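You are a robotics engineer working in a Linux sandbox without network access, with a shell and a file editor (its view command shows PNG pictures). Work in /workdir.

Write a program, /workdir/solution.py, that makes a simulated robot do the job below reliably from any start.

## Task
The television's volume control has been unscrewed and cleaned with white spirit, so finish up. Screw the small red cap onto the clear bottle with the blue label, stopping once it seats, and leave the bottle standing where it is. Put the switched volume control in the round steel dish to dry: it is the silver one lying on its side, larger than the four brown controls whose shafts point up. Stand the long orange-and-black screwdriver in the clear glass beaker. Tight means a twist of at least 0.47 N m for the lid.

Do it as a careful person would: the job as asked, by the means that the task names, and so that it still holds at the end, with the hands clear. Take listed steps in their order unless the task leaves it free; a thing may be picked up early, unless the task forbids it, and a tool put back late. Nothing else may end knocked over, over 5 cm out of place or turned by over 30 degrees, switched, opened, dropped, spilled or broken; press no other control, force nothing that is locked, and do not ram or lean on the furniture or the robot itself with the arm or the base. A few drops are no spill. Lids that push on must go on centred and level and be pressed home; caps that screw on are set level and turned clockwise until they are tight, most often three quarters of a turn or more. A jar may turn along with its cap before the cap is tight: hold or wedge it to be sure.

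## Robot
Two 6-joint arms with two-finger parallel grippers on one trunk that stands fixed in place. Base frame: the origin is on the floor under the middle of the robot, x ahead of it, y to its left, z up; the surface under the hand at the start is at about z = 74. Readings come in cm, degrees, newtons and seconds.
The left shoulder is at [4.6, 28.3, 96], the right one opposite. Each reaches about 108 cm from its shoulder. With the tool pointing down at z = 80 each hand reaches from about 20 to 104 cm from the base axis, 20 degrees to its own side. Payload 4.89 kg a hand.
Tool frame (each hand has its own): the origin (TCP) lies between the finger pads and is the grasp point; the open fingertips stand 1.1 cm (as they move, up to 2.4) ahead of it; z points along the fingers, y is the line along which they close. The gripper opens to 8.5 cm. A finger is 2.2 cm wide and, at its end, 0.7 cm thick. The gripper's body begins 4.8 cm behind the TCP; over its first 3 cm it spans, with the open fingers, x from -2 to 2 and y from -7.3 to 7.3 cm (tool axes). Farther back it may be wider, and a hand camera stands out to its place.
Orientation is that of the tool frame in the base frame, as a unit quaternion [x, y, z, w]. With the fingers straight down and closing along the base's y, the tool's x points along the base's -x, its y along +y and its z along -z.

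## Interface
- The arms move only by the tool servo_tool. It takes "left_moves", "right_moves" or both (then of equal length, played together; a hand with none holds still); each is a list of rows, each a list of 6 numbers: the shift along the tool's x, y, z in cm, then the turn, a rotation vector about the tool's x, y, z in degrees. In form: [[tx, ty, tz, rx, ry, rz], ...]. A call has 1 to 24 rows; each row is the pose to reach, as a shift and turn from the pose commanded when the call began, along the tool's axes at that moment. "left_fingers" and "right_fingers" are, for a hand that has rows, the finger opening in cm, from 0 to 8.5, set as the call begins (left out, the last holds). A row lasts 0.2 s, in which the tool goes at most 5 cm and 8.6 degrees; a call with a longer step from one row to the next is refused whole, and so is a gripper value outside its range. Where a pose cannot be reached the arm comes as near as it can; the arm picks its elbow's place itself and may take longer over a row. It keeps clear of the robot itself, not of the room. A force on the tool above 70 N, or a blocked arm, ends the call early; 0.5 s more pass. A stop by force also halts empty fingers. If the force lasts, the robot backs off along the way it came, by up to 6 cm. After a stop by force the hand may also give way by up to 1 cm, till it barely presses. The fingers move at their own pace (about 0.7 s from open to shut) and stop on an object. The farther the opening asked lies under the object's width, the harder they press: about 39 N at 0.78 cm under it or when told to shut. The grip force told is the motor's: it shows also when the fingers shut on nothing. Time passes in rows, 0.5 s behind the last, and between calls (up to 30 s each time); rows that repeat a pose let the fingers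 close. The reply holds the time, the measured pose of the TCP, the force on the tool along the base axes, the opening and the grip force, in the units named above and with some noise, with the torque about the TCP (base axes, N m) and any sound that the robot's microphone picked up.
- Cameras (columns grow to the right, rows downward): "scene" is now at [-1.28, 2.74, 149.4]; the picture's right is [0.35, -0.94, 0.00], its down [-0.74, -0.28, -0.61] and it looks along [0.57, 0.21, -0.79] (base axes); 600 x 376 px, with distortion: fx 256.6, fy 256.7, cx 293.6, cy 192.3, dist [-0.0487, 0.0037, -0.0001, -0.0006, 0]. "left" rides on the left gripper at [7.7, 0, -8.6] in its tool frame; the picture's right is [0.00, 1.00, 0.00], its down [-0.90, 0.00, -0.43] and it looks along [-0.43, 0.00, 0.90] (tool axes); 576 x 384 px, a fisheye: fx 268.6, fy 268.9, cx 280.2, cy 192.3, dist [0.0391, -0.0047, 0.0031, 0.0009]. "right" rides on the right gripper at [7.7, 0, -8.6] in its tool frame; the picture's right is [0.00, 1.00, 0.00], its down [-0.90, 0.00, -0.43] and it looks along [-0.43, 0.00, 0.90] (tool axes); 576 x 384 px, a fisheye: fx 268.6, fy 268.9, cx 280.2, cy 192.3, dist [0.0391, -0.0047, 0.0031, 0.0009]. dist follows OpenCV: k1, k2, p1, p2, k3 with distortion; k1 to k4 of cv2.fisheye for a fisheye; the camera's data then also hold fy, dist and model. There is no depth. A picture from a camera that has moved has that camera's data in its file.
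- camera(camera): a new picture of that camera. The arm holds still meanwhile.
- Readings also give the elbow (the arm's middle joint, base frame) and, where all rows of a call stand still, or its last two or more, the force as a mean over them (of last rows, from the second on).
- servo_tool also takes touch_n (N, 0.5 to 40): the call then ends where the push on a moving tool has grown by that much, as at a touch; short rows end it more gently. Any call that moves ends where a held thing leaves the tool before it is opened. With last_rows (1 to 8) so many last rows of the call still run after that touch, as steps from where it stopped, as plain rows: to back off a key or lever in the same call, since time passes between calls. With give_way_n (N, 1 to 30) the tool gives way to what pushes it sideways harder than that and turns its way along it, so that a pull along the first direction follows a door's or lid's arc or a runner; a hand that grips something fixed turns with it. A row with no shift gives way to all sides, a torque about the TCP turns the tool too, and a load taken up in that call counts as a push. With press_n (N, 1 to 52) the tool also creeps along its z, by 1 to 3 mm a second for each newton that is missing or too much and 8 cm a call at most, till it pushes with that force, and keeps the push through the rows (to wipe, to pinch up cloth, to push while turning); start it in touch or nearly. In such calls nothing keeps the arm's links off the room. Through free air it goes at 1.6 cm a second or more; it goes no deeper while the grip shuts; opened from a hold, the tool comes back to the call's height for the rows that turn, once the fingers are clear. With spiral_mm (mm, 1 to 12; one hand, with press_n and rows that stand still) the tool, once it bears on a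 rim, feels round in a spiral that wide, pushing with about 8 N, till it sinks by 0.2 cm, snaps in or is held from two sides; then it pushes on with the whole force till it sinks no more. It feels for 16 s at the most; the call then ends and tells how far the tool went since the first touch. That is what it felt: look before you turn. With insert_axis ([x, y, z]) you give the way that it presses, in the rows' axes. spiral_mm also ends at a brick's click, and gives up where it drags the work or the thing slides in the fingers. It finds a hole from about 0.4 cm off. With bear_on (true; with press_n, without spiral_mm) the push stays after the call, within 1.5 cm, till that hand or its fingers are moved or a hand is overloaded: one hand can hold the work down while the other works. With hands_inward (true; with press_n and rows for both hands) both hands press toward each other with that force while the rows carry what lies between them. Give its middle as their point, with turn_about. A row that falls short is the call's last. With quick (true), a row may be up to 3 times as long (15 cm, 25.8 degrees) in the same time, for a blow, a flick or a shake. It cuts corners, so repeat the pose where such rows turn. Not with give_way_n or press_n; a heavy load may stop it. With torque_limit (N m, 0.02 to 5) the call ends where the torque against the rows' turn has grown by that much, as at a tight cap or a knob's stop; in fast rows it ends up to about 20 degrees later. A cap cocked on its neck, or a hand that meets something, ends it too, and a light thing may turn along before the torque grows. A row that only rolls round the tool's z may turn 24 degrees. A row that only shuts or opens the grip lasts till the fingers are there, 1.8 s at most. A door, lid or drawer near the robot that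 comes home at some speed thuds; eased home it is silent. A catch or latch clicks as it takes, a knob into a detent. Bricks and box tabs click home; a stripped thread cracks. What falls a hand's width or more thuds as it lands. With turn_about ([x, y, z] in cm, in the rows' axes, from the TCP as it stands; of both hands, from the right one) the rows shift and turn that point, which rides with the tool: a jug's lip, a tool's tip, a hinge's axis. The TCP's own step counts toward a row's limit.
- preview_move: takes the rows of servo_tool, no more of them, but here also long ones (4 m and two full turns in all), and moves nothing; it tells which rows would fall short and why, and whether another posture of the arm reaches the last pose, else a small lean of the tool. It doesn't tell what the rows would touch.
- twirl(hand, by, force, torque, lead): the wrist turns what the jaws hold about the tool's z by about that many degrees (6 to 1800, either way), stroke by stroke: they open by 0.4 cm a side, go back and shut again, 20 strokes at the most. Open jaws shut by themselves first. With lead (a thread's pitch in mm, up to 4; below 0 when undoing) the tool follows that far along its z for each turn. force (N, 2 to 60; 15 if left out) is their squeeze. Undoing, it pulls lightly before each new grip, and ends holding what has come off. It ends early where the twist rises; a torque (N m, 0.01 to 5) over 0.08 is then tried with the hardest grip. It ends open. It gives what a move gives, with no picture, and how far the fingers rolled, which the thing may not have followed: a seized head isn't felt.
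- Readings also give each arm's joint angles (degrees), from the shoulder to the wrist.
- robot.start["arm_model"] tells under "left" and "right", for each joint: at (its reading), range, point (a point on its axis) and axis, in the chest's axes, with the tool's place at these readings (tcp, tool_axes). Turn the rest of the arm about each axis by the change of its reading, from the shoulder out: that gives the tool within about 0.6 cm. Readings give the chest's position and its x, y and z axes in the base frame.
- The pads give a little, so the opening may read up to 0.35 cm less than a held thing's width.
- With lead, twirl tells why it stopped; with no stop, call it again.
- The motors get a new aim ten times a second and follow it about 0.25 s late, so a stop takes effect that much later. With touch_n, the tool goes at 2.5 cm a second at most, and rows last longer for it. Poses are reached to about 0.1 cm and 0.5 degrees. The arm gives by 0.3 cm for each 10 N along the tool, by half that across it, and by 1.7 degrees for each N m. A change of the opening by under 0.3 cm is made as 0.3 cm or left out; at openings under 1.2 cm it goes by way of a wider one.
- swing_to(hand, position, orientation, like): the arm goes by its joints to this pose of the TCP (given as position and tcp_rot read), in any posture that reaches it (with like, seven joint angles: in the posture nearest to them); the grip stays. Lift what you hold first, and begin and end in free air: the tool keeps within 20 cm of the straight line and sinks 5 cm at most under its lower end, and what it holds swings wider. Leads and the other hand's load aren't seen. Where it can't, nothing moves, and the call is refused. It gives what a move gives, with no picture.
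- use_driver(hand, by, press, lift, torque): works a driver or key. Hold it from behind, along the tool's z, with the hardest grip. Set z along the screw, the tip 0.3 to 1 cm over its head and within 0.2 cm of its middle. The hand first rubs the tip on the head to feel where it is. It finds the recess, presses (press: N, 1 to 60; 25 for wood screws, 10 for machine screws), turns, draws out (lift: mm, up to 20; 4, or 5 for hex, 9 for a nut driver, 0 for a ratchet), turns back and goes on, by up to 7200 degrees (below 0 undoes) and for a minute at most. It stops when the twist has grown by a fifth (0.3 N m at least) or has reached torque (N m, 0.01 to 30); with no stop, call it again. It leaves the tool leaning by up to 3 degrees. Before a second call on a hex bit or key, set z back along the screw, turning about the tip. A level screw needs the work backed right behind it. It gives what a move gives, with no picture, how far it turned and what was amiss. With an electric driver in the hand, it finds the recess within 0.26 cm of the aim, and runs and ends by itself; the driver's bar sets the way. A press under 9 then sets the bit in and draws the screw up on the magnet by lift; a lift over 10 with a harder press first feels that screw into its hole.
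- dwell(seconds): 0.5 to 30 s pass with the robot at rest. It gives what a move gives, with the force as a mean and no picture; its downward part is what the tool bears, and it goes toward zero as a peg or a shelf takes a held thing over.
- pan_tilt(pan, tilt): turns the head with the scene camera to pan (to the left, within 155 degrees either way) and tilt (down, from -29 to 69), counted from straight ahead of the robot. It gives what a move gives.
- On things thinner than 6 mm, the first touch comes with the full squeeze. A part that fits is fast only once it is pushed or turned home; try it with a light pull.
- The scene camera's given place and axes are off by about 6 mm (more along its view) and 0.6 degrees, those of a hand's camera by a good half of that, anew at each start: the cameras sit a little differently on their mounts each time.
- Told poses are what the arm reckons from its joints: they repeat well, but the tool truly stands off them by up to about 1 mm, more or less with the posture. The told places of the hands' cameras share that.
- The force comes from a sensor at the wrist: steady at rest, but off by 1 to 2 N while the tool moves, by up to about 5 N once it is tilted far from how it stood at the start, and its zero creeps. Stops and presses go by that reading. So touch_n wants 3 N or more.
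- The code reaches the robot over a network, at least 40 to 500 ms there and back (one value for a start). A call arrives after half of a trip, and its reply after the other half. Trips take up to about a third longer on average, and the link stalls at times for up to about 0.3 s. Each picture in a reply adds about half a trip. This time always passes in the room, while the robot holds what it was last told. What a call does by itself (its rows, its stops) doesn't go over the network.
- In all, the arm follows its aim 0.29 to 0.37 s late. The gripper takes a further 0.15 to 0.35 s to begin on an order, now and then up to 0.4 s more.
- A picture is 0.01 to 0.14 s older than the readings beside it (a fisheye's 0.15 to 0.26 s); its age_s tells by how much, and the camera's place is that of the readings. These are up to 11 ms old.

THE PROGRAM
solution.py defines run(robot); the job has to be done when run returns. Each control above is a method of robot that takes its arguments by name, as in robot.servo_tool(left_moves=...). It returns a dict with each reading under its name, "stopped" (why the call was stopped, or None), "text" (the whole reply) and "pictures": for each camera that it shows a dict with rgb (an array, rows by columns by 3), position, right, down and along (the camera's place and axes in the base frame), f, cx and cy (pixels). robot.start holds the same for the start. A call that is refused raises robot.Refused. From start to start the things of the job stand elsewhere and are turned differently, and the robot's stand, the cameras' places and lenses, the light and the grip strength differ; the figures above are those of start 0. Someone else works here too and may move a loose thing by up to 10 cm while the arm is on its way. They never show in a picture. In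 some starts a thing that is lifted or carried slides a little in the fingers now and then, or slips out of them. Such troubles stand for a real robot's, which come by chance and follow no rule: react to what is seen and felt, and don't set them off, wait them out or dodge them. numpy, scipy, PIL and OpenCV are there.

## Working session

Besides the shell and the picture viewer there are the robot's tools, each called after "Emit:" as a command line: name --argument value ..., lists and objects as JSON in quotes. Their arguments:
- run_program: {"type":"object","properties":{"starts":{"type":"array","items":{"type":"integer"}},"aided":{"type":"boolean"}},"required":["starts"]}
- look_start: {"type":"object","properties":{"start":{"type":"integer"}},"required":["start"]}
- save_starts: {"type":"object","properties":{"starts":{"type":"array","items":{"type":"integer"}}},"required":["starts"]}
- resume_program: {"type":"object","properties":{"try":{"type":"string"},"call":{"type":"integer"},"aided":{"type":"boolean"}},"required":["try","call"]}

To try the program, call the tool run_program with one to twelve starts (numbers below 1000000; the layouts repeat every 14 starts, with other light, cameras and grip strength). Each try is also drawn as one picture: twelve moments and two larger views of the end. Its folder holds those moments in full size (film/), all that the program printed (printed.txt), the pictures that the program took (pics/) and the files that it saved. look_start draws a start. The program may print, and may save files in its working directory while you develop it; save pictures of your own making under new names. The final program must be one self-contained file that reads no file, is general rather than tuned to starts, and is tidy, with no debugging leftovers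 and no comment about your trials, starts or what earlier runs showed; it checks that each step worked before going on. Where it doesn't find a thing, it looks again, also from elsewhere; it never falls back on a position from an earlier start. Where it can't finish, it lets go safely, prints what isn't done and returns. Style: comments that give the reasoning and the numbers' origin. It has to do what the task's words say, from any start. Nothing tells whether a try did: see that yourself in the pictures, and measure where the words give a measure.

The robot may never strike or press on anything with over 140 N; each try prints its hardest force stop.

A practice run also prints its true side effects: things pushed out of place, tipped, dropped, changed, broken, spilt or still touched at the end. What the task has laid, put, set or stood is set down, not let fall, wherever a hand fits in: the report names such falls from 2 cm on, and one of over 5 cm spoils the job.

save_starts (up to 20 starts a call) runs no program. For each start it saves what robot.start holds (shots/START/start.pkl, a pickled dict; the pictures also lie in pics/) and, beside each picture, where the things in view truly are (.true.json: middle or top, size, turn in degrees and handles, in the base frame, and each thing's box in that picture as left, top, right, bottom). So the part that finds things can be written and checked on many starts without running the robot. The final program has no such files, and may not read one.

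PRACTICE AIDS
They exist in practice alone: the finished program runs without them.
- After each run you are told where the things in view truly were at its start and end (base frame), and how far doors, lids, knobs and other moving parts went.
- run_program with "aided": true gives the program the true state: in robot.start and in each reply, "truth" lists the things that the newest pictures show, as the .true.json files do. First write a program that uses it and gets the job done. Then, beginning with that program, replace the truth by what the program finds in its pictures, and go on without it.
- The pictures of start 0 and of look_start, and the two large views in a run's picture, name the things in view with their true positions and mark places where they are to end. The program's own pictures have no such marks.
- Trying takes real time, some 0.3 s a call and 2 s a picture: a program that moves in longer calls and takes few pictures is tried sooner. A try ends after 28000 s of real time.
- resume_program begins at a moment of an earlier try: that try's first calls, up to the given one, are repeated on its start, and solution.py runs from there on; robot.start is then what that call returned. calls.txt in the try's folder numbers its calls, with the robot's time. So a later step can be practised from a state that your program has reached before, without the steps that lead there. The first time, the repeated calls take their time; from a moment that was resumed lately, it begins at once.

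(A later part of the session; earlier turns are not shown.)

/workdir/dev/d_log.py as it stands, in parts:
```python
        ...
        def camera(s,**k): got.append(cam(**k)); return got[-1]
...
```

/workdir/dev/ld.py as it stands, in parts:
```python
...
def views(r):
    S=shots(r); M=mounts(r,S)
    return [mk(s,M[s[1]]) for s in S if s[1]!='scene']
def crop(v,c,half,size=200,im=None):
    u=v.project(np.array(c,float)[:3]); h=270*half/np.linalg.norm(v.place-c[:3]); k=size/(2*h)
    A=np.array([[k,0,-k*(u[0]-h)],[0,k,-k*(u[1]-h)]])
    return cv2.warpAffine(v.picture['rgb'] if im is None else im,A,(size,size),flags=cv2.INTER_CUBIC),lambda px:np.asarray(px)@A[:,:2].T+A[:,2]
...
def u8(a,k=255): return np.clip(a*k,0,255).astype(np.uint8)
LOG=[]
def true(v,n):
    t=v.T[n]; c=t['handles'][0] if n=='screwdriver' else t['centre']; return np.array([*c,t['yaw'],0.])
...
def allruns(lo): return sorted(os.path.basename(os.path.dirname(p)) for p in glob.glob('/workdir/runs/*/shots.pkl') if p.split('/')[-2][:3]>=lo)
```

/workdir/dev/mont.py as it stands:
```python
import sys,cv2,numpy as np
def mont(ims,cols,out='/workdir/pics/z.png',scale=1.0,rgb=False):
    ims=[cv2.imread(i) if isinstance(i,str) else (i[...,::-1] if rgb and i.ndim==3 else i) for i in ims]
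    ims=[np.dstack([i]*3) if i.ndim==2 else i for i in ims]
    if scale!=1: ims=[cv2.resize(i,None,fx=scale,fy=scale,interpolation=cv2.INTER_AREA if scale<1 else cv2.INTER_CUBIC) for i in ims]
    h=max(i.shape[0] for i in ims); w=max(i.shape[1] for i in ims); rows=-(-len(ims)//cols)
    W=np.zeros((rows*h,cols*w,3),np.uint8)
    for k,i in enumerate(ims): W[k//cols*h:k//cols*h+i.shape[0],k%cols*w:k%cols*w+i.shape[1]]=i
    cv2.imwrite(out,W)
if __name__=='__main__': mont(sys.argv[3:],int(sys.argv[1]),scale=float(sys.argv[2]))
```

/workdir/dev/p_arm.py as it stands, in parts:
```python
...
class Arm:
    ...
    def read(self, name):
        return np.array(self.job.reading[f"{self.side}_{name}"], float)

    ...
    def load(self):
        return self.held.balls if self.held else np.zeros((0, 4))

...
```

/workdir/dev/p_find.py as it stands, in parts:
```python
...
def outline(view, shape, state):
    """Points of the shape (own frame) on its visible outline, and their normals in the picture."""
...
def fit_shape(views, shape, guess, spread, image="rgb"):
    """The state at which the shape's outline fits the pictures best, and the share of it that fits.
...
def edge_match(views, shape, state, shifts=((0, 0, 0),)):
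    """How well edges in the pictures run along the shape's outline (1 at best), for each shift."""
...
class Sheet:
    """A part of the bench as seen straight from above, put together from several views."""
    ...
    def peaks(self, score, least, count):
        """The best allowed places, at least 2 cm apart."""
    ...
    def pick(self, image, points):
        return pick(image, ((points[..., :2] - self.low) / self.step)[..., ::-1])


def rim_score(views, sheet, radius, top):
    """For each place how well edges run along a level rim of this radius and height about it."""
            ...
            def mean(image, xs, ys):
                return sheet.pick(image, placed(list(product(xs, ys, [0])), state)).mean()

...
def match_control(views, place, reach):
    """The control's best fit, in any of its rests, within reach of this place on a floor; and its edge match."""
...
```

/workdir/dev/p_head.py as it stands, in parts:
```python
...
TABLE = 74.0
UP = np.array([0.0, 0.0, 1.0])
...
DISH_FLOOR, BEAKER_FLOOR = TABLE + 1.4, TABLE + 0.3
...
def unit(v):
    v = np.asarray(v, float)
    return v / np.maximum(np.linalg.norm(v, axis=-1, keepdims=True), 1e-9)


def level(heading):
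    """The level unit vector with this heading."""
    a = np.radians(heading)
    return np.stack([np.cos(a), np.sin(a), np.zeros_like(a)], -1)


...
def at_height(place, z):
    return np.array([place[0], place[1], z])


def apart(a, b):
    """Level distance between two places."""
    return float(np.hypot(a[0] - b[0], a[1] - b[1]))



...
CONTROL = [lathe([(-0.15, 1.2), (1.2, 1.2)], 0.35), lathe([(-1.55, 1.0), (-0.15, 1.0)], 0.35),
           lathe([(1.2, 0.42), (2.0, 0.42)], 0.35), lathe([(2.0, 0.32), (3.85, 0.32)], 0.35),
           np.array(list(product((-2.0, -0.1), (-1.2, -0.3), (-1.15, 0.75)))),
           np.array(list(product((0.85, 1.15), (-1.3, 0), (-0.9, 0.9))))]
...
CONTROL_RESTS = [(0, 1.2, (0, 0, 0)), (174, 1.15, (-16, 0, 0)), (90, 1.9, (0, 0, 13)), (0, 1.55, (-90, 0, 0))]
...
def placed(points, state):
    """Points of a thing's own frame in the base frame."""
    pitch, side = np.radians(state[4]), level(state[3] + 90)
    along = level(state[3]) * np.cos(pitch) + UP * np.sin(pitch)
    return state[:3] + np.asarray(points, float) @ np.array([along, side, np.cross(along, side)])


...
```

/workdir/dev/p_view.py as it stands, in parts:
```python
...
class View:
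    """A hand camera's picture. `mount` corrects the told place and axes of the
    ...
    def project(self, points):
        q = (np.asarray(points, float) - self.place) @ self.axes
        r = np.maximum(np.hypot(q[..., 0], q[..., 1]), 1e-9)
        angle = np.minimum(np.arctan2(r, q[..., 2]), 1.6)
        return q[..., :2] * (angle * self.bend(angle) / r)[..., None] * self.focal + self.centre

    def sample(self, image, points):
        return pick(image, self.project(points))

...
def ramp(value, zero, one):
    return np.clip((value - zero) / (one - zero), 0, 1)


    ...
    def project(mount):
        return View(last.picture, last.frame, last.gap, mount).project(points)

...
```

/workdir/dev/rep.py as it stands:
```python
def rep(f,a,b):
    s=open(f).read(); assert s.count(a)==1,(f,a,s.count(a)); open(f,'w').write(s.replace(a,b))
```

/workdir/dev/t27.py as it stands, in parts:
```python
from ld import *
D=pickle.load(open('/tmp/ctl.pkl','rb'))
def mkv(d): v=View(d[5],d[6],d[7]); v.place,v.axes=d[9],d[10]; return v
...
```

View /workdir/pics/z.png

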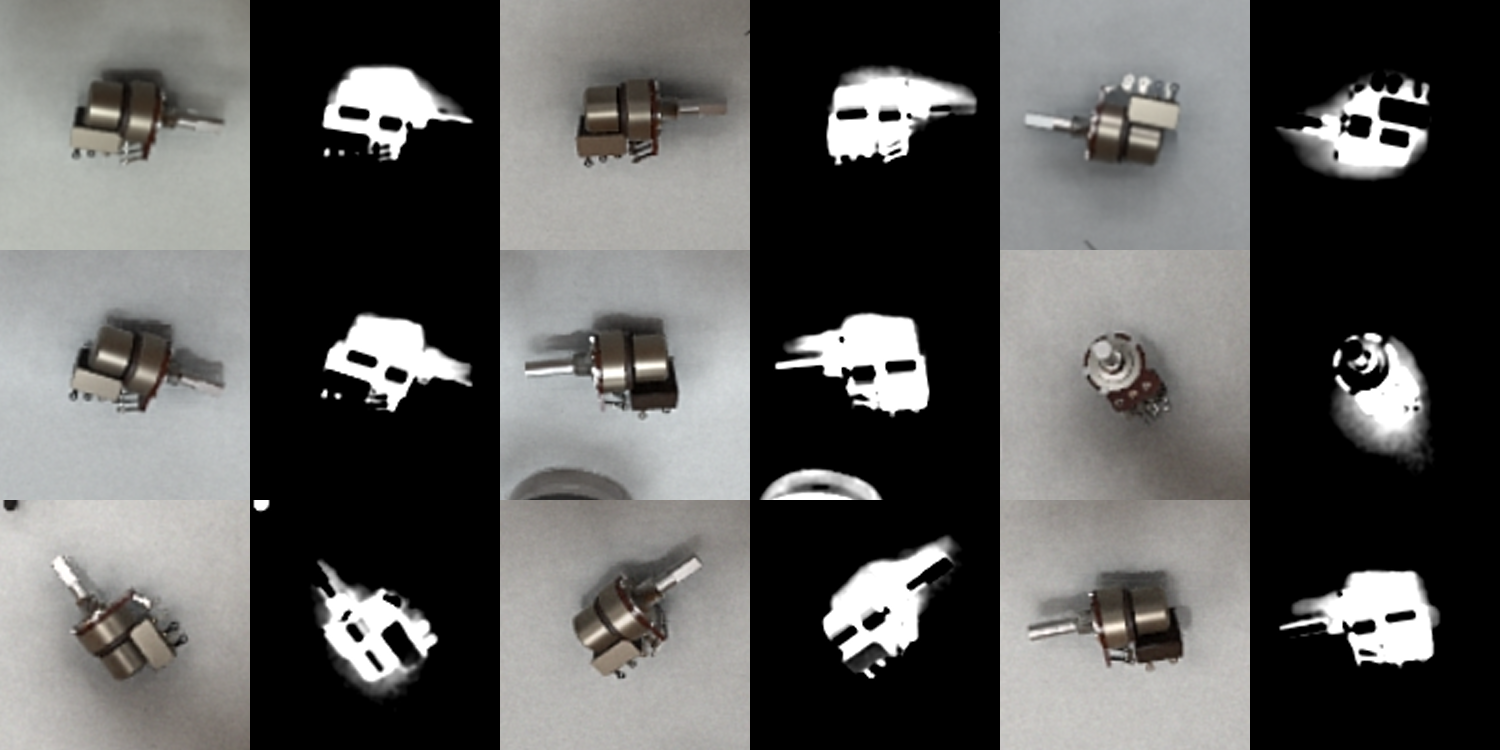

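```bash
cd /workdir/dev; cat > t28.py <<'E'
from ld import *
from scipy.spatial import ConvexHull
D=pickle.load(open('/tmp/ctl.pkl','rb')); rng=np.random.default_rng(0)
def mkv(d): v=View(d[5],d[6],d[7]); v.place,v.axes=d[9],d[10]; return v
_H={}
def faces(part):
    k=part.tobytes()
    if k not in _H: _H[k]=np.unique(ConvexHull(part).equations.round(4),axis=0)
    return _H[k]
old_outline=outline
def outline2(view, shape, state):
    eye=(view.place-state[:3])@(placed(np.eye(3),state)-state[:3]).T
    points,normals=[],[]
    for part in shape:
        pixels = view.project(placed(part, state))
        corners = cv2.convexHull(pixels.astype(np.float32), returnPoints=False)[:, 0]
        way = np.roll(pixels[corners], -1, axis=0) - pixels[corners]
        length = np.append(0, np.cumsum(np.linalg.norm(way, axis=1)))
        at = np.interp(np.arange(0, length[-1], max(2.0, length[-1] / 80)), length, np.arange(len(length)))
        edge = at.astype(int) % len(corners)
        along = part[corners[edge]] + (at % 1)[:, None] * (part[np.roll(corners, -1)] - part[corners])[edge]
        outward=unit(way[edge][:, ::-1] * (1, -1))
        keep = pick(view.seen, view.project(placed(along, state)) - 2 * outward) > 0.99
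        for other in shape:
            if other is not part:
                f=faces(other); out=along@f[:,:3].T+f[:,3]+0.02; rate=unit(eye-along)@f[:,:3].T
                t=-out/np.where(np.abs(rate)<1e-9,1e-9,rate)
                keep&=np.where(rate<0,t,0).max(1)>=np.where(rate>=0,t,np.inf).min(1)
        points.append(along[keep]); normals.append(outward[keep])
    return np.concatenate(points),np.concatenate(normals)
def mc(views, place, reach,K):
    steps = np.arange(-reach, reach + 0.01, 0.15 + 0.03 * reach)
    shifts = np.array([(x, y, 0, 0, 0) for x, y in product(steps, steps) if np.hypot(x, y) <= reach])
    out=[]
    for pitch, height, tipped in CONTROL_RESTS:
        shape = [Rotation.from_rotvec(tipped, degrees=True).apply(part) for part in CONTROL]
        states = np.array([(*place + height * UP, yaw, pitch) for yaw in range(0, 360, 12)])
        matches = np.array([edge_match(views, shape, state, shifts[:, :3]) for state in states]); fits=[]
        for i in np.argsort(-matches.max(1))[:K]:
            state, _ = fit_shape(views, shape, states[i] + shifts[matches[i].argmax()], (0.3, 0.3, 0, 6, 0))
            fits.append((edge_match(views, shape, state)[0],len(outline(views[0],shape,state)[0]),matches[i].max()))
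        out.append(max(fits))
    return np.array(out)
if sys.argv[1]=='new': outline=outline2
R=[];t0=time.time()
for d in D: R.append(mc([mkv(d)],at_height(d[4]+rng.normal(0,.4,3),TABLE),1.2,3))
R=np.array(R); k=np.array([d[2] for d in D]); print((time.time()-t0)/len(D))
def margins(S): return np.array([s[j]-np.delete(s,j).max() for s,j in zip(S,k)])
for name,S in (('mean',R[...,0]),('coarse',R[...,2]),('sum.2',(R[...,0]-.2)*R[...,1]/R[...,1].max(1,keepdims=True)),('sum0',R[...,0]*R[...,1]/R[...,1].max(1,keepdims=True))):
    m=margins(S); print(sys.argv[1],name,np.sort(m)[:7],np.median(m).round(2),[D[i][:3] for i in np.argsort(m)[:3]])
print(R[np.arange(len(k)),k,0].min(),np.median(R[np.arange(len(k)),k,0]))
E
(python t28.py old > /tmp/o1 &  python t28.py new > /tmp/o2; wait); cat /tmp/o1 /tmp/o2
```

```text
1.5987957390871914
old mean [-0.12 -0.01  0.04  0.05  0.05  0.06  0.06] 0.17 [('014_start48', 8, 0), ('010_start20', 10, 0), ('014_start49', 8, 0)]
old coarse [-0.32 -0.31 -0.18 -0.14 -0.14 -0.14 -0.13] 0.08 [('019_start47', 24, 1), ('019_start47', 28, 1), ('014_start49', 23, 0)]
old sum.2 [-0.07  0.03  0.05  0.06  0.07  0.08  0.08] 0.2 [('014_start48', 8, 0), ('010_start20', 10, 0), ('015_start47', 12, 2)]
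old sum0 [-0.06 -0.    0.06  0.06  0.07  0.08  0.08] 0.22 [('014_start48', 8, 0), ('015_start47', 12, 2), ('010_start24', 10, 0)]
0.3378756037184461 0.5956405948534476
1.6141327041568179
new mean [-0.12 -0.01  0.04  0.05  0.05  0.06  0.06] 0.17 [('014_start48', 8, 0), ('010_start20', 10, 0), ('014_start49', 8, 0)]
new coarse [-0.32 -0.31 -0.18 -0.14 -0.14 -0.14 -0.13] 0.08 [('019_start47', 24, 1), ('019_start47', 28, 1), ('014_start49', 23, 0)]
new sum.2 [-0.1  -0.01  0.06  0.06  0.06  0.06  0.07] 0.16 [('014_start48', 8, 0), ('010_start20', 10, 0), ('010_start24', 10, 0)]
new sum0 [-0.09 -0.02  0.03  0.05  0.05  0.06  0.07] 0.17 [('014_start48', 8, 0), ('010_start20', 10, 0), ('015_start47', 12, 2)]
0.3378756037184461 0.5956405948534476
```

```bash
cd /workdir/dev; python - <<'E'
from rep import rep
rep('t28.py',"if sys.argv[1]=='new': outline=outline2","import ld\nif sys.argv[1]=='new': ld.outline=outline=outline2\nBL=float(sys.argv[2])")
rep('t28.py',"        matches = np.array([edge_match(views, shape, state, shifts[:, :3]) for state in states]); fits=[]","        e=views[0].edges; views[0].edges=cv2.GaussianBlur(e,(0,0),BL) if BL else e\n        matches = np.array([edge_match(views, shape, state, shifts[:, :3]) for state in states]); fits=[]; views[0].edges=e")
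rep('t28.py',"range(0, 360, 12)","range(0, 360, int(sys.argv[3]))")
E
(python t28.py old 0 6 > /tmp/o1 &  python t28.py new 0 6 > /tmp/o2; wait); cat /tmp/o1 /tmp/o2; (python t28.py new 1.5 6 > /tmp/o1 &  python t28.py new 1.5 12 > /tmp/o2; wait); cat /tmp/o1 /tmp/o2
```

```text
2.349713191841588
old mean [-0.11 -0.02  0.04  0.04  0.06  0.06  0.07] 0.18 [('014_start48', 8, 0), ('010_start20', 10, 0), ('010_start26', 10, 0)]
old coarse [-0.11 -0.09 -0.08 -0.08 -0.07 -0.07 -0.06] 0.07 [('019_start47', 24, 1), ('019_start47', 10, 0), ('012_start1', 8, 0)]
old sum.2 [-0.04 -0.02  0.05  0.06  0.07  0.09  0.09] 0.21 [('014_start48', 8, 0), ('010_start20', 10, 0), ('015_start47', 12, 2)]
old sum0 [-0.03 -0.01 -0.    0.06  0.06  0.08  0.08] 0.21 [('014_start48', 8, 0), ('010_start20', 10, 0), ('015_start47', 12, 2)]
0.3378756037184461 0.5960005474653209
2.847310600858746
new mean [0.01 0.01 0.02 0.02 0.02 0.03 0.04] 0.13 [('014_start48', 8, 0), ('010_start24', 10, 0), ('010_start20', 10, 0)]
new coarse [-0.08 -0.07 -0.07 -0.05 -0.05 -0.05 -0.04] 0.05 [('019_start47', 22, 1), ('010_start23', 10, 0), ('010_start14', 10, 0)]
new sum.2 [-0.01 -0.    0.01  0.04  0.04  0.05  0.05] 0.13 [('010_start20', 10, 0), ('010_start24', 10, 0), ('014_start48', 8, 0)]
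new sum0 [-0.03 -0.01  0.01  0.03  0.03  0.03  0.05] 0.14 [('010_start20', 10, 0), ('010_start24', 10, 0), ('014_start48', 8, 0)]
0.33197730879681486 0.47845310422828996
2.7519366271568066
new mean [-0.04  0.02  0.02  0.02  0.04  0.05  0.05] 0.13 [('014_start48', 8, 0), ('010_start26', 10, 0), ('010_start24', 10, 0)]
new coarse [-0.14 -0.1  -0.09 -0.07 -0.04 -0.04 -0.02] 0.03 [('019_start47', 24, 1), ('010_start23', 10, 0), ('010_start21', 10, 0)]
new sum.2 [-0.03  0.01  0.03  0.04  0.04  0.04  0.05] 0.13 [('014_start48', 8, 0), ('010_start24', 10, 0), ('010_start20', 10, 0)]
new sum0 [-0.03  0.01  0.02  0.03  0.03  0.03  0.04] 0.14 [('014_start48', 8, 0), ('010_start24', 10, 0), ('010_start20', 10, 0)]
0.29022400829072287 0.47843167700183237
1.8473068511847295
new mean [0.   0.01 0.01 0.02 0.03 0.04 0.04] 0.13 [('014_start48', 8, 0), ('010_start26', 10, 0), ('010_start21', 10, 0)]
new coarse [-0.13 -0.08 -0.07 -0.06 -0.06 -0.06 -0.04] 0.03 [('019_start47', 24, 1), ('018_start47', 12, 0), ('019_start47', 22, 1)]
new sum.2 [0.   0.01 0.03 0.04 0.04 0.05 0.05] 0.13 [('014_start48', 8, 0), ('010_start24', 10, 0), ('010_start20', 10, 0)]
new sum0 [0.01 0.01 0.02 0.03 0.04 0.04 0.05] 0.15 [('010_start24', 10, 0), ('014_start48', 8, 0), ('010_start20', 10, 0)]
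0.33024164650029897 0.4783066839066833
```

```bash
cd /workdir/dev; cat > t29.py <<'E'
from ld import *
ims=[]
for r in allruns('013'):
    for i,v in enumerate(views(r)):
        if v.tag=='dry_control' and 'control' in v.T and v.T['control']['centre'][2]<77 and not v.held:
            t=v.T['control']; LOG.clear(); st,m=match_control([v],at_height(t['centre'],DISH_FLOOR),1.2); print(r,i,t['tilt'],LOG[0],(st[:2]-t['centre'][:2]).round(1))
            ims.append(crop(v,true(v,'dish'),10,250)[0]); ims.append(np.dstack([crop(v,true(v,'dish'),10,250,u8(np.linalg.norm(v.edges,axis=2)))[0]]*3))
mont(ims,6,rgb=True)
E
python t29.py; cat > t30.py <<'E'
from ld import *
from collections import defaultdict
D=pickle.load(open('/tmp/ctl.pkl','rb')); rng=np.random.default_rng(0)
def mkv(d): v=View(d[5],d[6],d[7]); v.place,v.axes=d[9],d[10]; return v
G=defaultdict(list)
for d in D: G[(d[0],tuple(d[4]),d[3])].append(d)
M=[]
for g in G.values():
    if len(g)<2: continue
    vs=[mkv(d) for d in g[:3]]; d=g[0]; LOG.clear(); st,m=match_control(vs,at_height(d[4]+rng.normal(0,.4,3),TABLE),1.2); s=LOG[0]; k=d[2]
    mg=s[k]-np.delete(s,k).max(); M.append(mg); base=max(np.linalg.norm(a.place-b.place) for a in vs for b in vs)
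    print(d[0],d[1],k,len(vs),s,round(mg,2),'base',round(base))
E
python t30.py
```

```text
013_start1 16 0 [0.67 0.36 0.47 0.41] [0.1 0.1]
014_start42 16 0 [0.5  0.15 0.31 0.32] [ 0.1 -0.2]
014_start44 25 164 [0.33 0.73 0.36 0.37] [-0.4  0.1]
014_start45 16 0 [0.56 0.33 0.2  0.38] [-0.1 -0. ]
014_start47 16 0 [0.51 0.25 0.36 0.41] [-0.2  0.1]
014_start48 26 164 [0.33 0.57 0.32 0.49] [0.1 0.3]
014_start49 26 0 [0.52 0.33 0.22 0.43] [-0.3 -0. ]
013_start1 8 0 2 [0.67 0.31 0.34 0.44] 0.23 base 5
014_start42 8 0 2 [0.54 0.29 0.31 0.34] 0.2 base 8
014_start44 8 0 2 [0.55 0.24 0.21 0.26] 0.29 base 5
014_start45 8 0 2 [0.45 0.23 0.27 0.31] 0.14 base 26
014_start47 8 0 2 [0.55 0.24 0.27 0.34] 0.21 base 12
014_start48 8 0 3 [0.59 0.25 0.34 0.36] 0.23 base 11
014_start49 8 0 2 [0.6  0.22 0.31 0.42] 0.18 base 8
014_start49 23 0 2 [0.53 0.2  0.2  0.25] 0.28 base 7
015_start47 8 0 2 [0.55 0.27 0.23 0.29] 0.26 base 12
015_start47 10 2 3 [0.13 0.23 0.59 0.19] 0.36 base 14
015_start47 13 2 3 [0.35 0.2  0.78 0.36] 0.42 base 14
016_start47 8 0 2 [0.56 0.23 0.24 0.3 ] 0.26 base 12
017_start47 8 0 2 [0.47 0.23 0.21 0.21] 0.24 base 16
018_start47 8 0 2 [0.56 0.14 0.27 0.25] 0.29 base 12
019_start47 8 0 2 [0.53 0.24 0.29 0.26] 0.24 base 12
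019_start47 12 0 2 [0.51 0.26 0.18 0.29] 0.22 base 11
019_start47 15 3 2 [0.32 0.28 0.28 0.66] 0.34 base 5
019_start47 18 1 2 [0.3  0.66 0.3  0.3 ] 0.36 base 6
019_start47 21 1 2 [0.28 0.56 0.31 0.29] 0.25 base 14
019_start47 24 1 2 [0.31 0.66 0.39 0.43] 0.23 base 5
019_start47 27 1 2 [0.39 0.59 0.32 0.42] 0.17 base 9
```

View /workdir/pics/z.png

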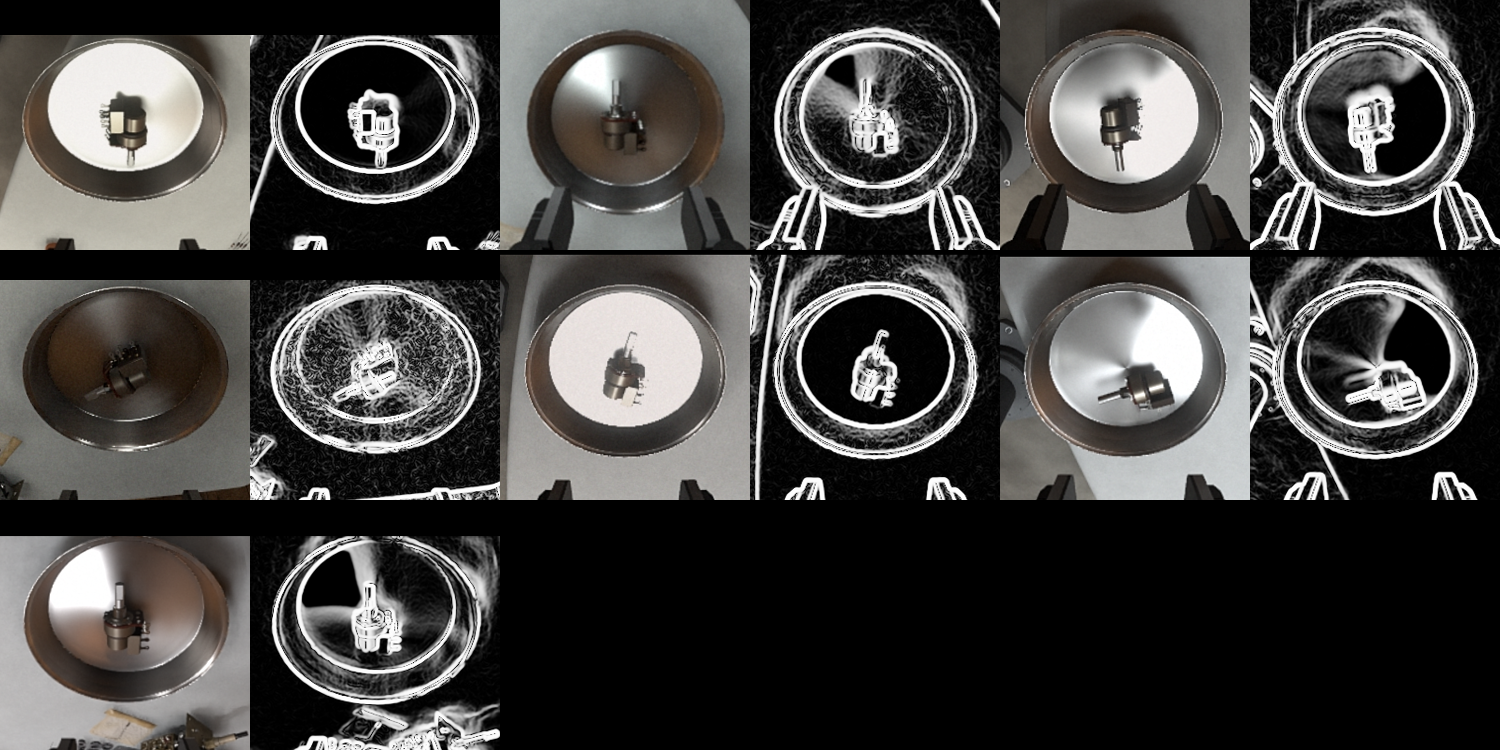

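```bash
cd /workdir
for r in 42 44 45 47 48 49; do echo "== $r"; awk '/> set_cap/{f=1} /> tighten/{f=0} f' runs/014_start$r/log.txt | grep "refit \[\|neck \[\|right \[.*F" | cut -c1-105; grep -o "([0-9]*, [-0-9.]*, [0-9.]*) ([0-9]*, [-0-9.]*, [0-9.]*) ([0-9]*, [-0-9.]*, [0-9.]*) ([0-9]*, [-0-9.]*, [0-9.]*) ('twist', [0-9.]*)$" runs/014_start$r/log.txt; grep -h "stands" runs/014_start$r/log.txt; done
```

```text
== 42
  90.1   neck [ 87.2 -12.3  98.3   0.   90. ] err [-0.01 -0.   12.1 ] [ 87.19 -12.3 ]
  90.1   refit [ 87.2 -12.4 102.4  46.2  88.7] err [ 0.01  0.02 -0.01]
  92.6   neck [ 87.2 -12.3  98.3   0.   90. ] err [-0.02  0.   12.1 ] [ 87.18 -12.3 ]
  92.6   refit [ 87.2 -12.3 100.2  46.1  90.4] err [-0.07  0.01 -0.07]
  97.7    right [ 86.95 -12.52  99.5   46.23  25.91] F [ 0.3  0.  -1.2] gap 3.43 40.7 stopped in row 12 (
(251, 0.4, 99.31) (258, 0.58, 99.31) (260, 0.59, 99.31) (262, 0.7, 99.3) ('twist', 0.61)
== 44
  98.3   neck [88.9 -3.3 98.3  0.  90. ] err [ 0.    0.07 12.2 ] [88.9  -3.33]
  98.3   refit [ 89.   -3.3 102.4  51.7  88.9] err [-0.05 -0.04 -0.06]
 103.1   neck [88.9 -3.3 98.3  0.  90. ] err [ 0.02  0.08 12.2 ] [88.92 -3.32]
 103.1   refit [ 88.9  -3.3 100.2  51.7  90.4] err [ 0.02 -0.01 -0.03]
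 107.5    right [88.68 -3.65 99.51 51.8  25.36] F [-1.1  0.5  0.2] gap 3.43 36.9 stopped in row 12 (right
(237, 0.05, 99.41) (251, 0.38, 99.39) (258, 0.59, 99.38) (260, 0.64, 99.38) ('twist', 0.6)
 452.4       ('stands', 0.77)
== 45
  93.3   neck [80.6 -6.7 98.3  0.  90. ] err [-0.07 -0.07 12.2 ] [80.63 -6.67]
  93.3   refit [ 80.6  -6.2 102.5  51.3  88.7] err [-0.14 -0.11  0.09]
  96.0   neck [80.6 -6.7 98.3  0.  90. ] err [-0.08 -0.08 12.2 ] [80.62 -6.68]
  96.0   refit [ 80.6  -6.7 100.2  50.9  89.9] err [-0.05 -0.16  0.02]
 100.4    right [80.32 -7.04 99.48 51.42 26.2 ] F [0.8 0.1 0.7] gap 3.43 37.0 stopped in row 12 (right ha
== 47
  94.3   neck [95.2 -2.  98.3  0.  90. ] err [ 0.01 -0.04 12.1 ] [95.21 -2.04]
  94.3   refit [ 95.6  -2.  102.5  51.   89.3] err [ 0.05 -0.01 -0.01]
  99.1   neck [95.1 -2.1 98.3  0.  90. ] err [-0.05 -0.11 12.1 ] [95.15 -2.11]
  99.1   refit [ 95.3  -2.  100.2  51.5  90.1] err [ 0.08 -0.01 -0.01]
 105.9    right [94.9  -2.37 99.47 51.51 39.71] F [0.1 2.3 0.6] gap 3.43 37.4 stopped in row 13 (right ha
(252, 0.33, 99.37) (260, 0.57, 99.38) (262, 0.59, 99.37) (264, 0.68, 99.36) ('twist', 0.61)
 330.8       ('stands', 0.68)
== 48
  89.9   neck [80.8 -7.3 98.3  0.  90. ] err [ 0.06 -0.08 12.1 ] [80.76 -7.28]
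  89.9   refit [ 80.8  -6.8 102.3  50.6  88.3] err [ 0.07 -0.02 -0.14]
  92.3   neck [80.7 -7.4 98.3  0.  90. ] err [-0.02 -0.17 12.1 ] [80.68 -7.37]
  92.3   refit [ 80.7  -7.3 100.2  50.6  90. ] err [-0.01 -0.1  -0.11]
  98.4    right [80.28 -7.68 99.57 50.56 26.21] F [1.3 1.9 0. ] gap 3.43 31.7 stopped in row 12 (right ha
(238, 0.05, 99.43) (252, 0.26, 99.42) (262, 0.58, 99.42) (264, 0.66, 99.39) ('twist', 0.55)
 378.0       ('stands', 0.84)
== 49
 131.8   neck [84.9 -9.1 98.3  0.  90. ] err [ 0.04 -0.05 12.2 ] [84.94 -9.05]
 131.8   refit [ 84.9  -8.9 102.3  48.4  89.2] err [-0.01 -0.06 -0.08]
 135.0   neck [84.9 -9.1 98.3  0.  90. ] err [ 0.01 -0.08 12.2 ] [84.91 -9.08]
 135.0   refit [ 85.   -9.1 100.2  48.8  90. ] err [ 0.06  0.02 -0.02]
 139.9    right [84.61 -9.37 99.47 48.3  26.13] F [-0.2  0.3 -0.2] gap 3.4 43.1 stopped in row 12 (right 
(238, 0.02, 99.38) (252, 0.26, 99.37) (262, 0.61, 99.37) (264, 0.63, 99.39) ('twist', 0.58)
 366.4       ('stands', 0.66)
```

```bash
cd /workdir/dev; cat > t31.py <<'E'
from ld import *
D=[]
for r in allruns('010'):
    if r[:3] in ('015','016','017','018','019'): continue
    seen=set()
    for i,v in enumerate(views(r)):
        if 'beaker' not in v.T or v.tag=='survey': continue
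        b=true(v,'beaker'); b[2]=83.3; ring=b[:3]+3.4*level(np.arange(0,360,30))
        key=(v.cam,tuple(np.round(v.place/3)),v.tag)
        if key in seen or np.linalg.norm(v.place-b[:3])>42 or v.sample(v.seen,ring).mean()<0.7: continue
        seen.add(key); D.append((r,i,v.tag,b,None,v.picture,v.frame,v.gap,None,v.place,v.axes))
pickle.dump(D,open('/tmp/bk.pkl','wb')); print(len(D))
E
python t31.py; cat > t32.py <<'E'
from ld import *
D=pickle.load(open('/tmp/bk.pkl','rb'))
def mkv(d): v=View(d[5],d[6],d[7]); v.place,v.axes=d[9],d[10]; return v
def line(view,places,R,w=2.5,lo=0.02,hi=0.1):
    pixels=view.project(places[:,None]+R*level(np.arange(0,360,6)))
    normal=unit(np.roll(pixels,-1,1)-np.roll(pixels,1,1))[...,::-1]*(1,-1)
    sides=np.minimum(pick(view.light,pixels+w*normal),pick(view.light,pixels-w*normal))
    seen=pick(view.seen,pixels)
    return (ramp(1-pick(view.light,pixels)/(sides+1e-3),lo,hi)*seen).sum(1)/np.maximum(seen.sum(1),30)
V=[mkv(d) for d in D]; g=np.array([(x,y,0) for x in np.arange(-.8,.81,.05) for y in np.arange(-.8,.81,.05)])
if len(sys.argv)>1:
  for top in (83.2,83.35,83.5):
    for R in (3.25,3.3,3.35,3.4,3.45):
        S=[];E=[]
        for d,v in zip(D[::2],V[::2]):
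            s=line(v,at_height(d[3],top)+g,R); S.append(s.max()); E.append(g[s.argmax()][:2]@unit((v.place-d[3][:3])[:2]))
        print(top,R,np.percentile(S,[0,10,50]),np.mean(E).round(2),np.std(E).round(2))
E
python t32.py 1
```

```text
50
83.2 3.25 [0.42 0.45 0.48] 0.2 0.36
83.2 3.3 [0.45 0.48 0.55] 0.21 0.25
83.2 3.35 [0.5  0.52 0.68] 0.14 0.2
83.2 3.4 [0.53 0.57 0.8 ] 0.11 0.15
83.2 3.45 [0.55 0.6  0.83] 0.08 0.16
83.35 3.25 [0.44 0.47 0.51] 0.36 0.34
83.35 3.3 [0.47 0.5  0.6 ] 0.3 0.26
83.35 3.35 [0.51 0.55 0.73] 0.25 0.21
83.35 3.4 [0.54 0.61 0.83] 0.24 0.19
83.35 3.45 [0.55 0.59 0.81] 0.21 0.18
83.5 3.25 [0.45 0.49 0.55] 0.5 0.33
83.5 3.3 [0.49 0.52 0.67] 0.42 0.28
83.5 3.35 [0.52 0.59 0.78] 0.38 0.23
83.5 3.4 [0.56 0.6  0.82] 0.35 0.22
83.5 3.45 [0.54 0.59 0.79] 0.33 0.21
```

```bash
cd /workdir/dev; cat > t33.py <<'E'
exec(open('t32.py').read().split("if len(sys.argv)")[0])
g=np.array([(x,y,0) for x in np.arange(-.5,.51,.1) for y in np.arange(-.5,.51,.1)])
T=[];F=[];rows=[]
for d,v in zip(D,V):
    sh=Sheet(d[3]+np.array([1,1,0,0,0]),18,0.1); sc=rim_score([v],sh,3.45,83.2); P=sh.peaks(sc,0.1,15); t=[];f=[]
    for j,p in enumerate(P):
        o=[]
        for w,lo,hi in ((2.5,.02,.1),(2.5,.04,.12),(3,.02,.06)):
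            s=line(v,at_height(p,83.15)+g,3.43,w,lo,hi); o.append(s.max())
        (t if apart(p,d[3])<1 else f).append([float(sh.pick(sc,p)),*o,j])
    rows.append((d[0],d[1],d[2],np.max(t,0) if t else np.zeros(5),np.max(f,0)[:4]))
A=np.array([r[3] for r in rows]); B=np.array([r[4] for r in rows])
print('true min',np.sort(A,0)[:4],'rank max',A[:,4].max()); print('false max',np.sort(B,0)[-4:])
for r in sorted(rows,key=lambda r:r[3][1]-r[4][1])[:6]: print(r)
E
python t33.py | sed 's/array//g'
```

```text
true min [[0.38 0.2  0.19 0.2  0.  ]
 [0.41 0.53 0.5  0.57 0.  ]
 [0.44 0.54 0.51 0.59 0.  ]
 [0.45 0.56 0.53 0.61 0.  ]] rank max 0.0
false max [[0.45 0.5  0.48 0.59]
 [0.46 0.53 0.48 0.59]
 [0.48 0.54 0.52 0.6 ]
 [0.5  0.55 0.52 0.63]]
('014_start48', 24, 'pick_up control', ([0.65, 0.2 , 0.19, 0.2 , 0.  ]), ([0.36, 0.38, 0.34, 0.47]))
('013_start1', 21, 'stand_screwdriver', ([0.51, 0.6 , 0.58, 0.64, 0.  ]), ([0.43, 0.54, 0.52, 0.6 ]))
('014_start47', 21, 'stand_screwdriver', ([0.46, 0.54, 0.51, 0.57, 0.  ]), ([0.4 , 0.47, 0.45, 0.59]))
('014_start42', 20, 'insert', ([0.38, 0.56, 0.53, 0.59, 0.  ]), ([0.34, 0.44, 0.4 , 0.53]))
('014_start47', 17, 'pick_up screwdriver', ([0.58, 0.57, 0.57, 0.63, 0.  ]), ([0.46, 0.42, 0.37, 0.5 ]))
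('014_start49', 17, 'pick_up cap', ([0.67, 0.53, 0.5 , 0.61, 0.  ]), ([0.32, 0.37, 0.35, 0.47]))
```

```bash
cd /workdir; grep -n " 24[6-9]\.\| 25[0-3]\." runs/014_start44/calls.txt; grep -n " 30[4-9]\.\| 31[01]\." runs/014_start48/calls.txt; cat > solution.py <<'E'
import numpy as np
def run(robot):
    def say(r): print(r['left_position'],r['left_force'],r['left_finger_gap'],r['left_gripper_force'])
    say(robot.start); robot.camera(camera='left')
    for g in (0,None,0):
        r=robot.servo_tool(left_moves=[[0]*6]*4,left_fingers=g if g is not None else r['left_finger_gap']+0.9); say(r)
        robot.camera(camera='left')
E
```

```text
136:136 248.5 s servo_tool
137:137 250.7 s servo_tool
138:138 253.0 s servo_tool
177:177 306.3 s servo_tool
178:178 308.5 s servo_tool
179:179 310.6 s servo_tool
```

Emit:
resume_program --try "014_start44" --call 136

```text
start 44: the program ran to its end; ended at 255 s after 7 calls; force stops 0; side effects: none; picture: runs/020_start44/film.png
truly, at the start (base frame, cm): white spirit bottle middle [88.9, -3.3, 86.1], turned -51.0 degrees; switched volume control middle [103.2, 8.8, 75.2], turned 82.0 degrees; steel parts dish middle [56.1, 38.5, 76.1], turned -86.0 degrees; cross screwdriver middle [57.0, 7.2, 75.5], turned 153.0 degrees; lab beaker middle [73.1, 1.7, 78.7], turned -162.0 degrees; lid middle [70.0, 10.0, 75.1], turned -90.0 degrees
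truly, at the end (base frame, cm): white spirit bottle middle [88.9, -3.4, 86.1], turned -52.0 degrees; switched volume control middle [113.2, 10.2, 75.2], turned 4.0 degrees; steel parts dish middle [56.1, 38.5, 76.1], turned -86.0 degrees; cross screwdriver middle [57.0, 7.2, 75.5], turned 153.0 degrees; lab beaker middle [73.1, 1.7, 78.7], turned -162.0 degrees; 1M control shaft middle [99.8, 16.7, 76.4], turned to 0.0 degrees (shut 0.0, open 280.0); rotary potentiometer middle [99.5, 17.1, 74.9], turned 126.0 degrees; 500R control shaft middle [102.6, 17.9, 76.5], turned to 0.0 degrees (shut 0.0, open 280.0); rotary potentiometer middle [102.6, 18.4, 75.1], turned 92.0 degrees; stripped cord end middle [111.0, 12.8, 74.4], turned -138.0 degrees; four-lug terminal strip middle [96.2, 17.5, 74.3], turned -139.0 degrees; 250K control shaft middle [101.3, 21.7, 76.4], turned to 0.0 degrees (shut 0.0, open 280.0); rotary potentiometer middle [101.0, 22.0, 74.9], turned 128.0 degrees; six-lug terminal strip middle [95.6, 20.0, 74.3], turned -135.0 degrees; line cord lead middle [114.2, 14.8, 75.1]; channel shaft middle [105.2, 23.4, 77.7], turned to 0.0 degrees (shut 0.0, open 330.0)
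truly, parts that move: soldering station switch turns from 0 (shut) to 24 (open) degrees: -0 at the start, -0 to -0 on the way, -0 at the end; meter range dial turns from 0 (shut) to 180 (open) degrees: 0 at the start, 0 to 0 on the way, 0 at the end; temperature dial turns from 0 (shut) to 270 (open) degrees: 0 at the start, 0 to 0 on the way, 0 at the end; nylon tuning sleeve turns from 0 (shut) to 300 (open) degrees: -0 at the start, -0 to -0 on the way, -0 at the end; volume shaft turns from 0 (shut) to 300 (open) degrees: 0 at the start, 0 to 0 on the way, -0 at the end; 1M control shaft turns from 0 (shut) to 280 (open) degrees: 0 at the start, 0 to 0 on the way, 0 at the end; 500R control shaft turns from 0 (shut) to 280 (open) degrees: 0 at the start, 0 to 0 on the way, 0 at the end; 250K control shaft turns from 0 (shut) to 280 (open) degrees: 0 at the start, 0 to 0 on the way, 0 at the end
[102.14, 8.92, 76.87] [1.0, -1.0, 2.7] 6.47 0.7
[102.18, 8.93, 76.89] [1.1, -0.8, 1.4] 1.75 1.4
[102.19, 8.94, 76.87] [1.5, -0.9, 1.5] 2.69 0.0
[102.19, 8.94, 76.87] [1.5, -0.9, 1.4] 0.0 29.3
```

Emit:
resume_program --try "014_start48" --call 177

```text
start 48: the program ran to its end; ended at 314 s after 7 calls; force stops 0; side effects: switch pot tipped; switch pot is still touched; picture: runs/021_start48/film.png
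truly, at the start (base frame, cm): white spirit bottle middle [80.7, -7.1, 86.1], turned -72.0 degrees; switched volume control middle [92.2, 1.1, 75.2], turned 3.0 degrees; steel parts dish middle [57.4, 30.4, 76.1], turned 74.0 degrees; cross screwdriver middle [57.8, -29.4, 75.5], turned 120.0 degrees; lab beaker middle [53.6, -5.6, 78.7], turned 129.0 degrees
truly, at the end (base frame, cm): white spirit bottle middle [80.7, -7.2, 86.1], turned -72.0 degrees; switched volume control middle [85.7, -0.3, 75.2], turned 172.0 degrees; steel parts dish middle [57.4, 30.4, 76.1], turned 74.0 degrees; cross screwdriver middle [57.8, -29.4, 75.5], turned 120.0 degrees; lab beaker middle [53.6, -5.6, 78.7], turned 129.0 degrees; volume shaft middle [82.9, 0.7, 75.2], turned to 0.0 degrees (shut 0.0, open 300.0); orange-white-red resistor middle [85.7, 12.7, 74.2], turned -62.0 degrees; small electrolytic capacitor middle [90.8, 12.6, 74.3], turned -55.0 degrees; brown-black-brown resistor middle [86.6, 13.3, 74.2], turned -60.0 degrees; brown-red-red resistor middle [87.5, 13.5, 74.2], turned -60.0 degrees; red-red-brown resistor middle [88.4, 13.8, 74.2], turned -62.0 degrees; small electrolytic capacitor middle [91.6, 13.6, 74.3], turned -56.0 degrees; four-lug terminal strip middle [96.2, 12.4, 74.3], turned -139.0 degrees; six-lug terminal strip middle [95.6, 15.0, 74.3], turned -135.0 degrees; rotary potentiometer middle [99.5, 12.1, 74.9], turned 126.0 degrees; rotary potentiometer middle [98.1, 20.2, 74.9], turned 28.0 degrees
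truly, parts that move: meter range dial turns from 0 (shut) to 180 (open) degrees: 0 at the start, 0 to 0 on the way, 0 at the end; temperature dial turns from 0 (shut) to 270 (open) degrees: 0 at the start, 0 to 0 on the way, 0 at the end; soldering station switch turns from 0 (shut) to 24 (open) degrees: -0 at the start, -0 to -0 on the way, -0 at the end; nylon tuning sleeve turns from 0 (shut) to 300 (open) degrees: -0 at the start, -0 to -0 on the way, -0 at the end; volume shaft turns from 0 (shut) to 300 (open) degrees: -0 at the start, -0 to 2.3 on the way, 0 at the end
[86.23, 1.99, 76.75] [-0.8, -0.7, 0.7] 6.53 0.2
[86.36, 2.06, 77.32] [1.2, 0.3, 10.3] 4.08 31.5
[86.32, 2.04, 77.35] [-0.6, -0.4, 0.6] 5.03 0.0
[86.39, 2.05, 77.55] [-1.3, -0.3, 4.0] 2.72 31.6
```

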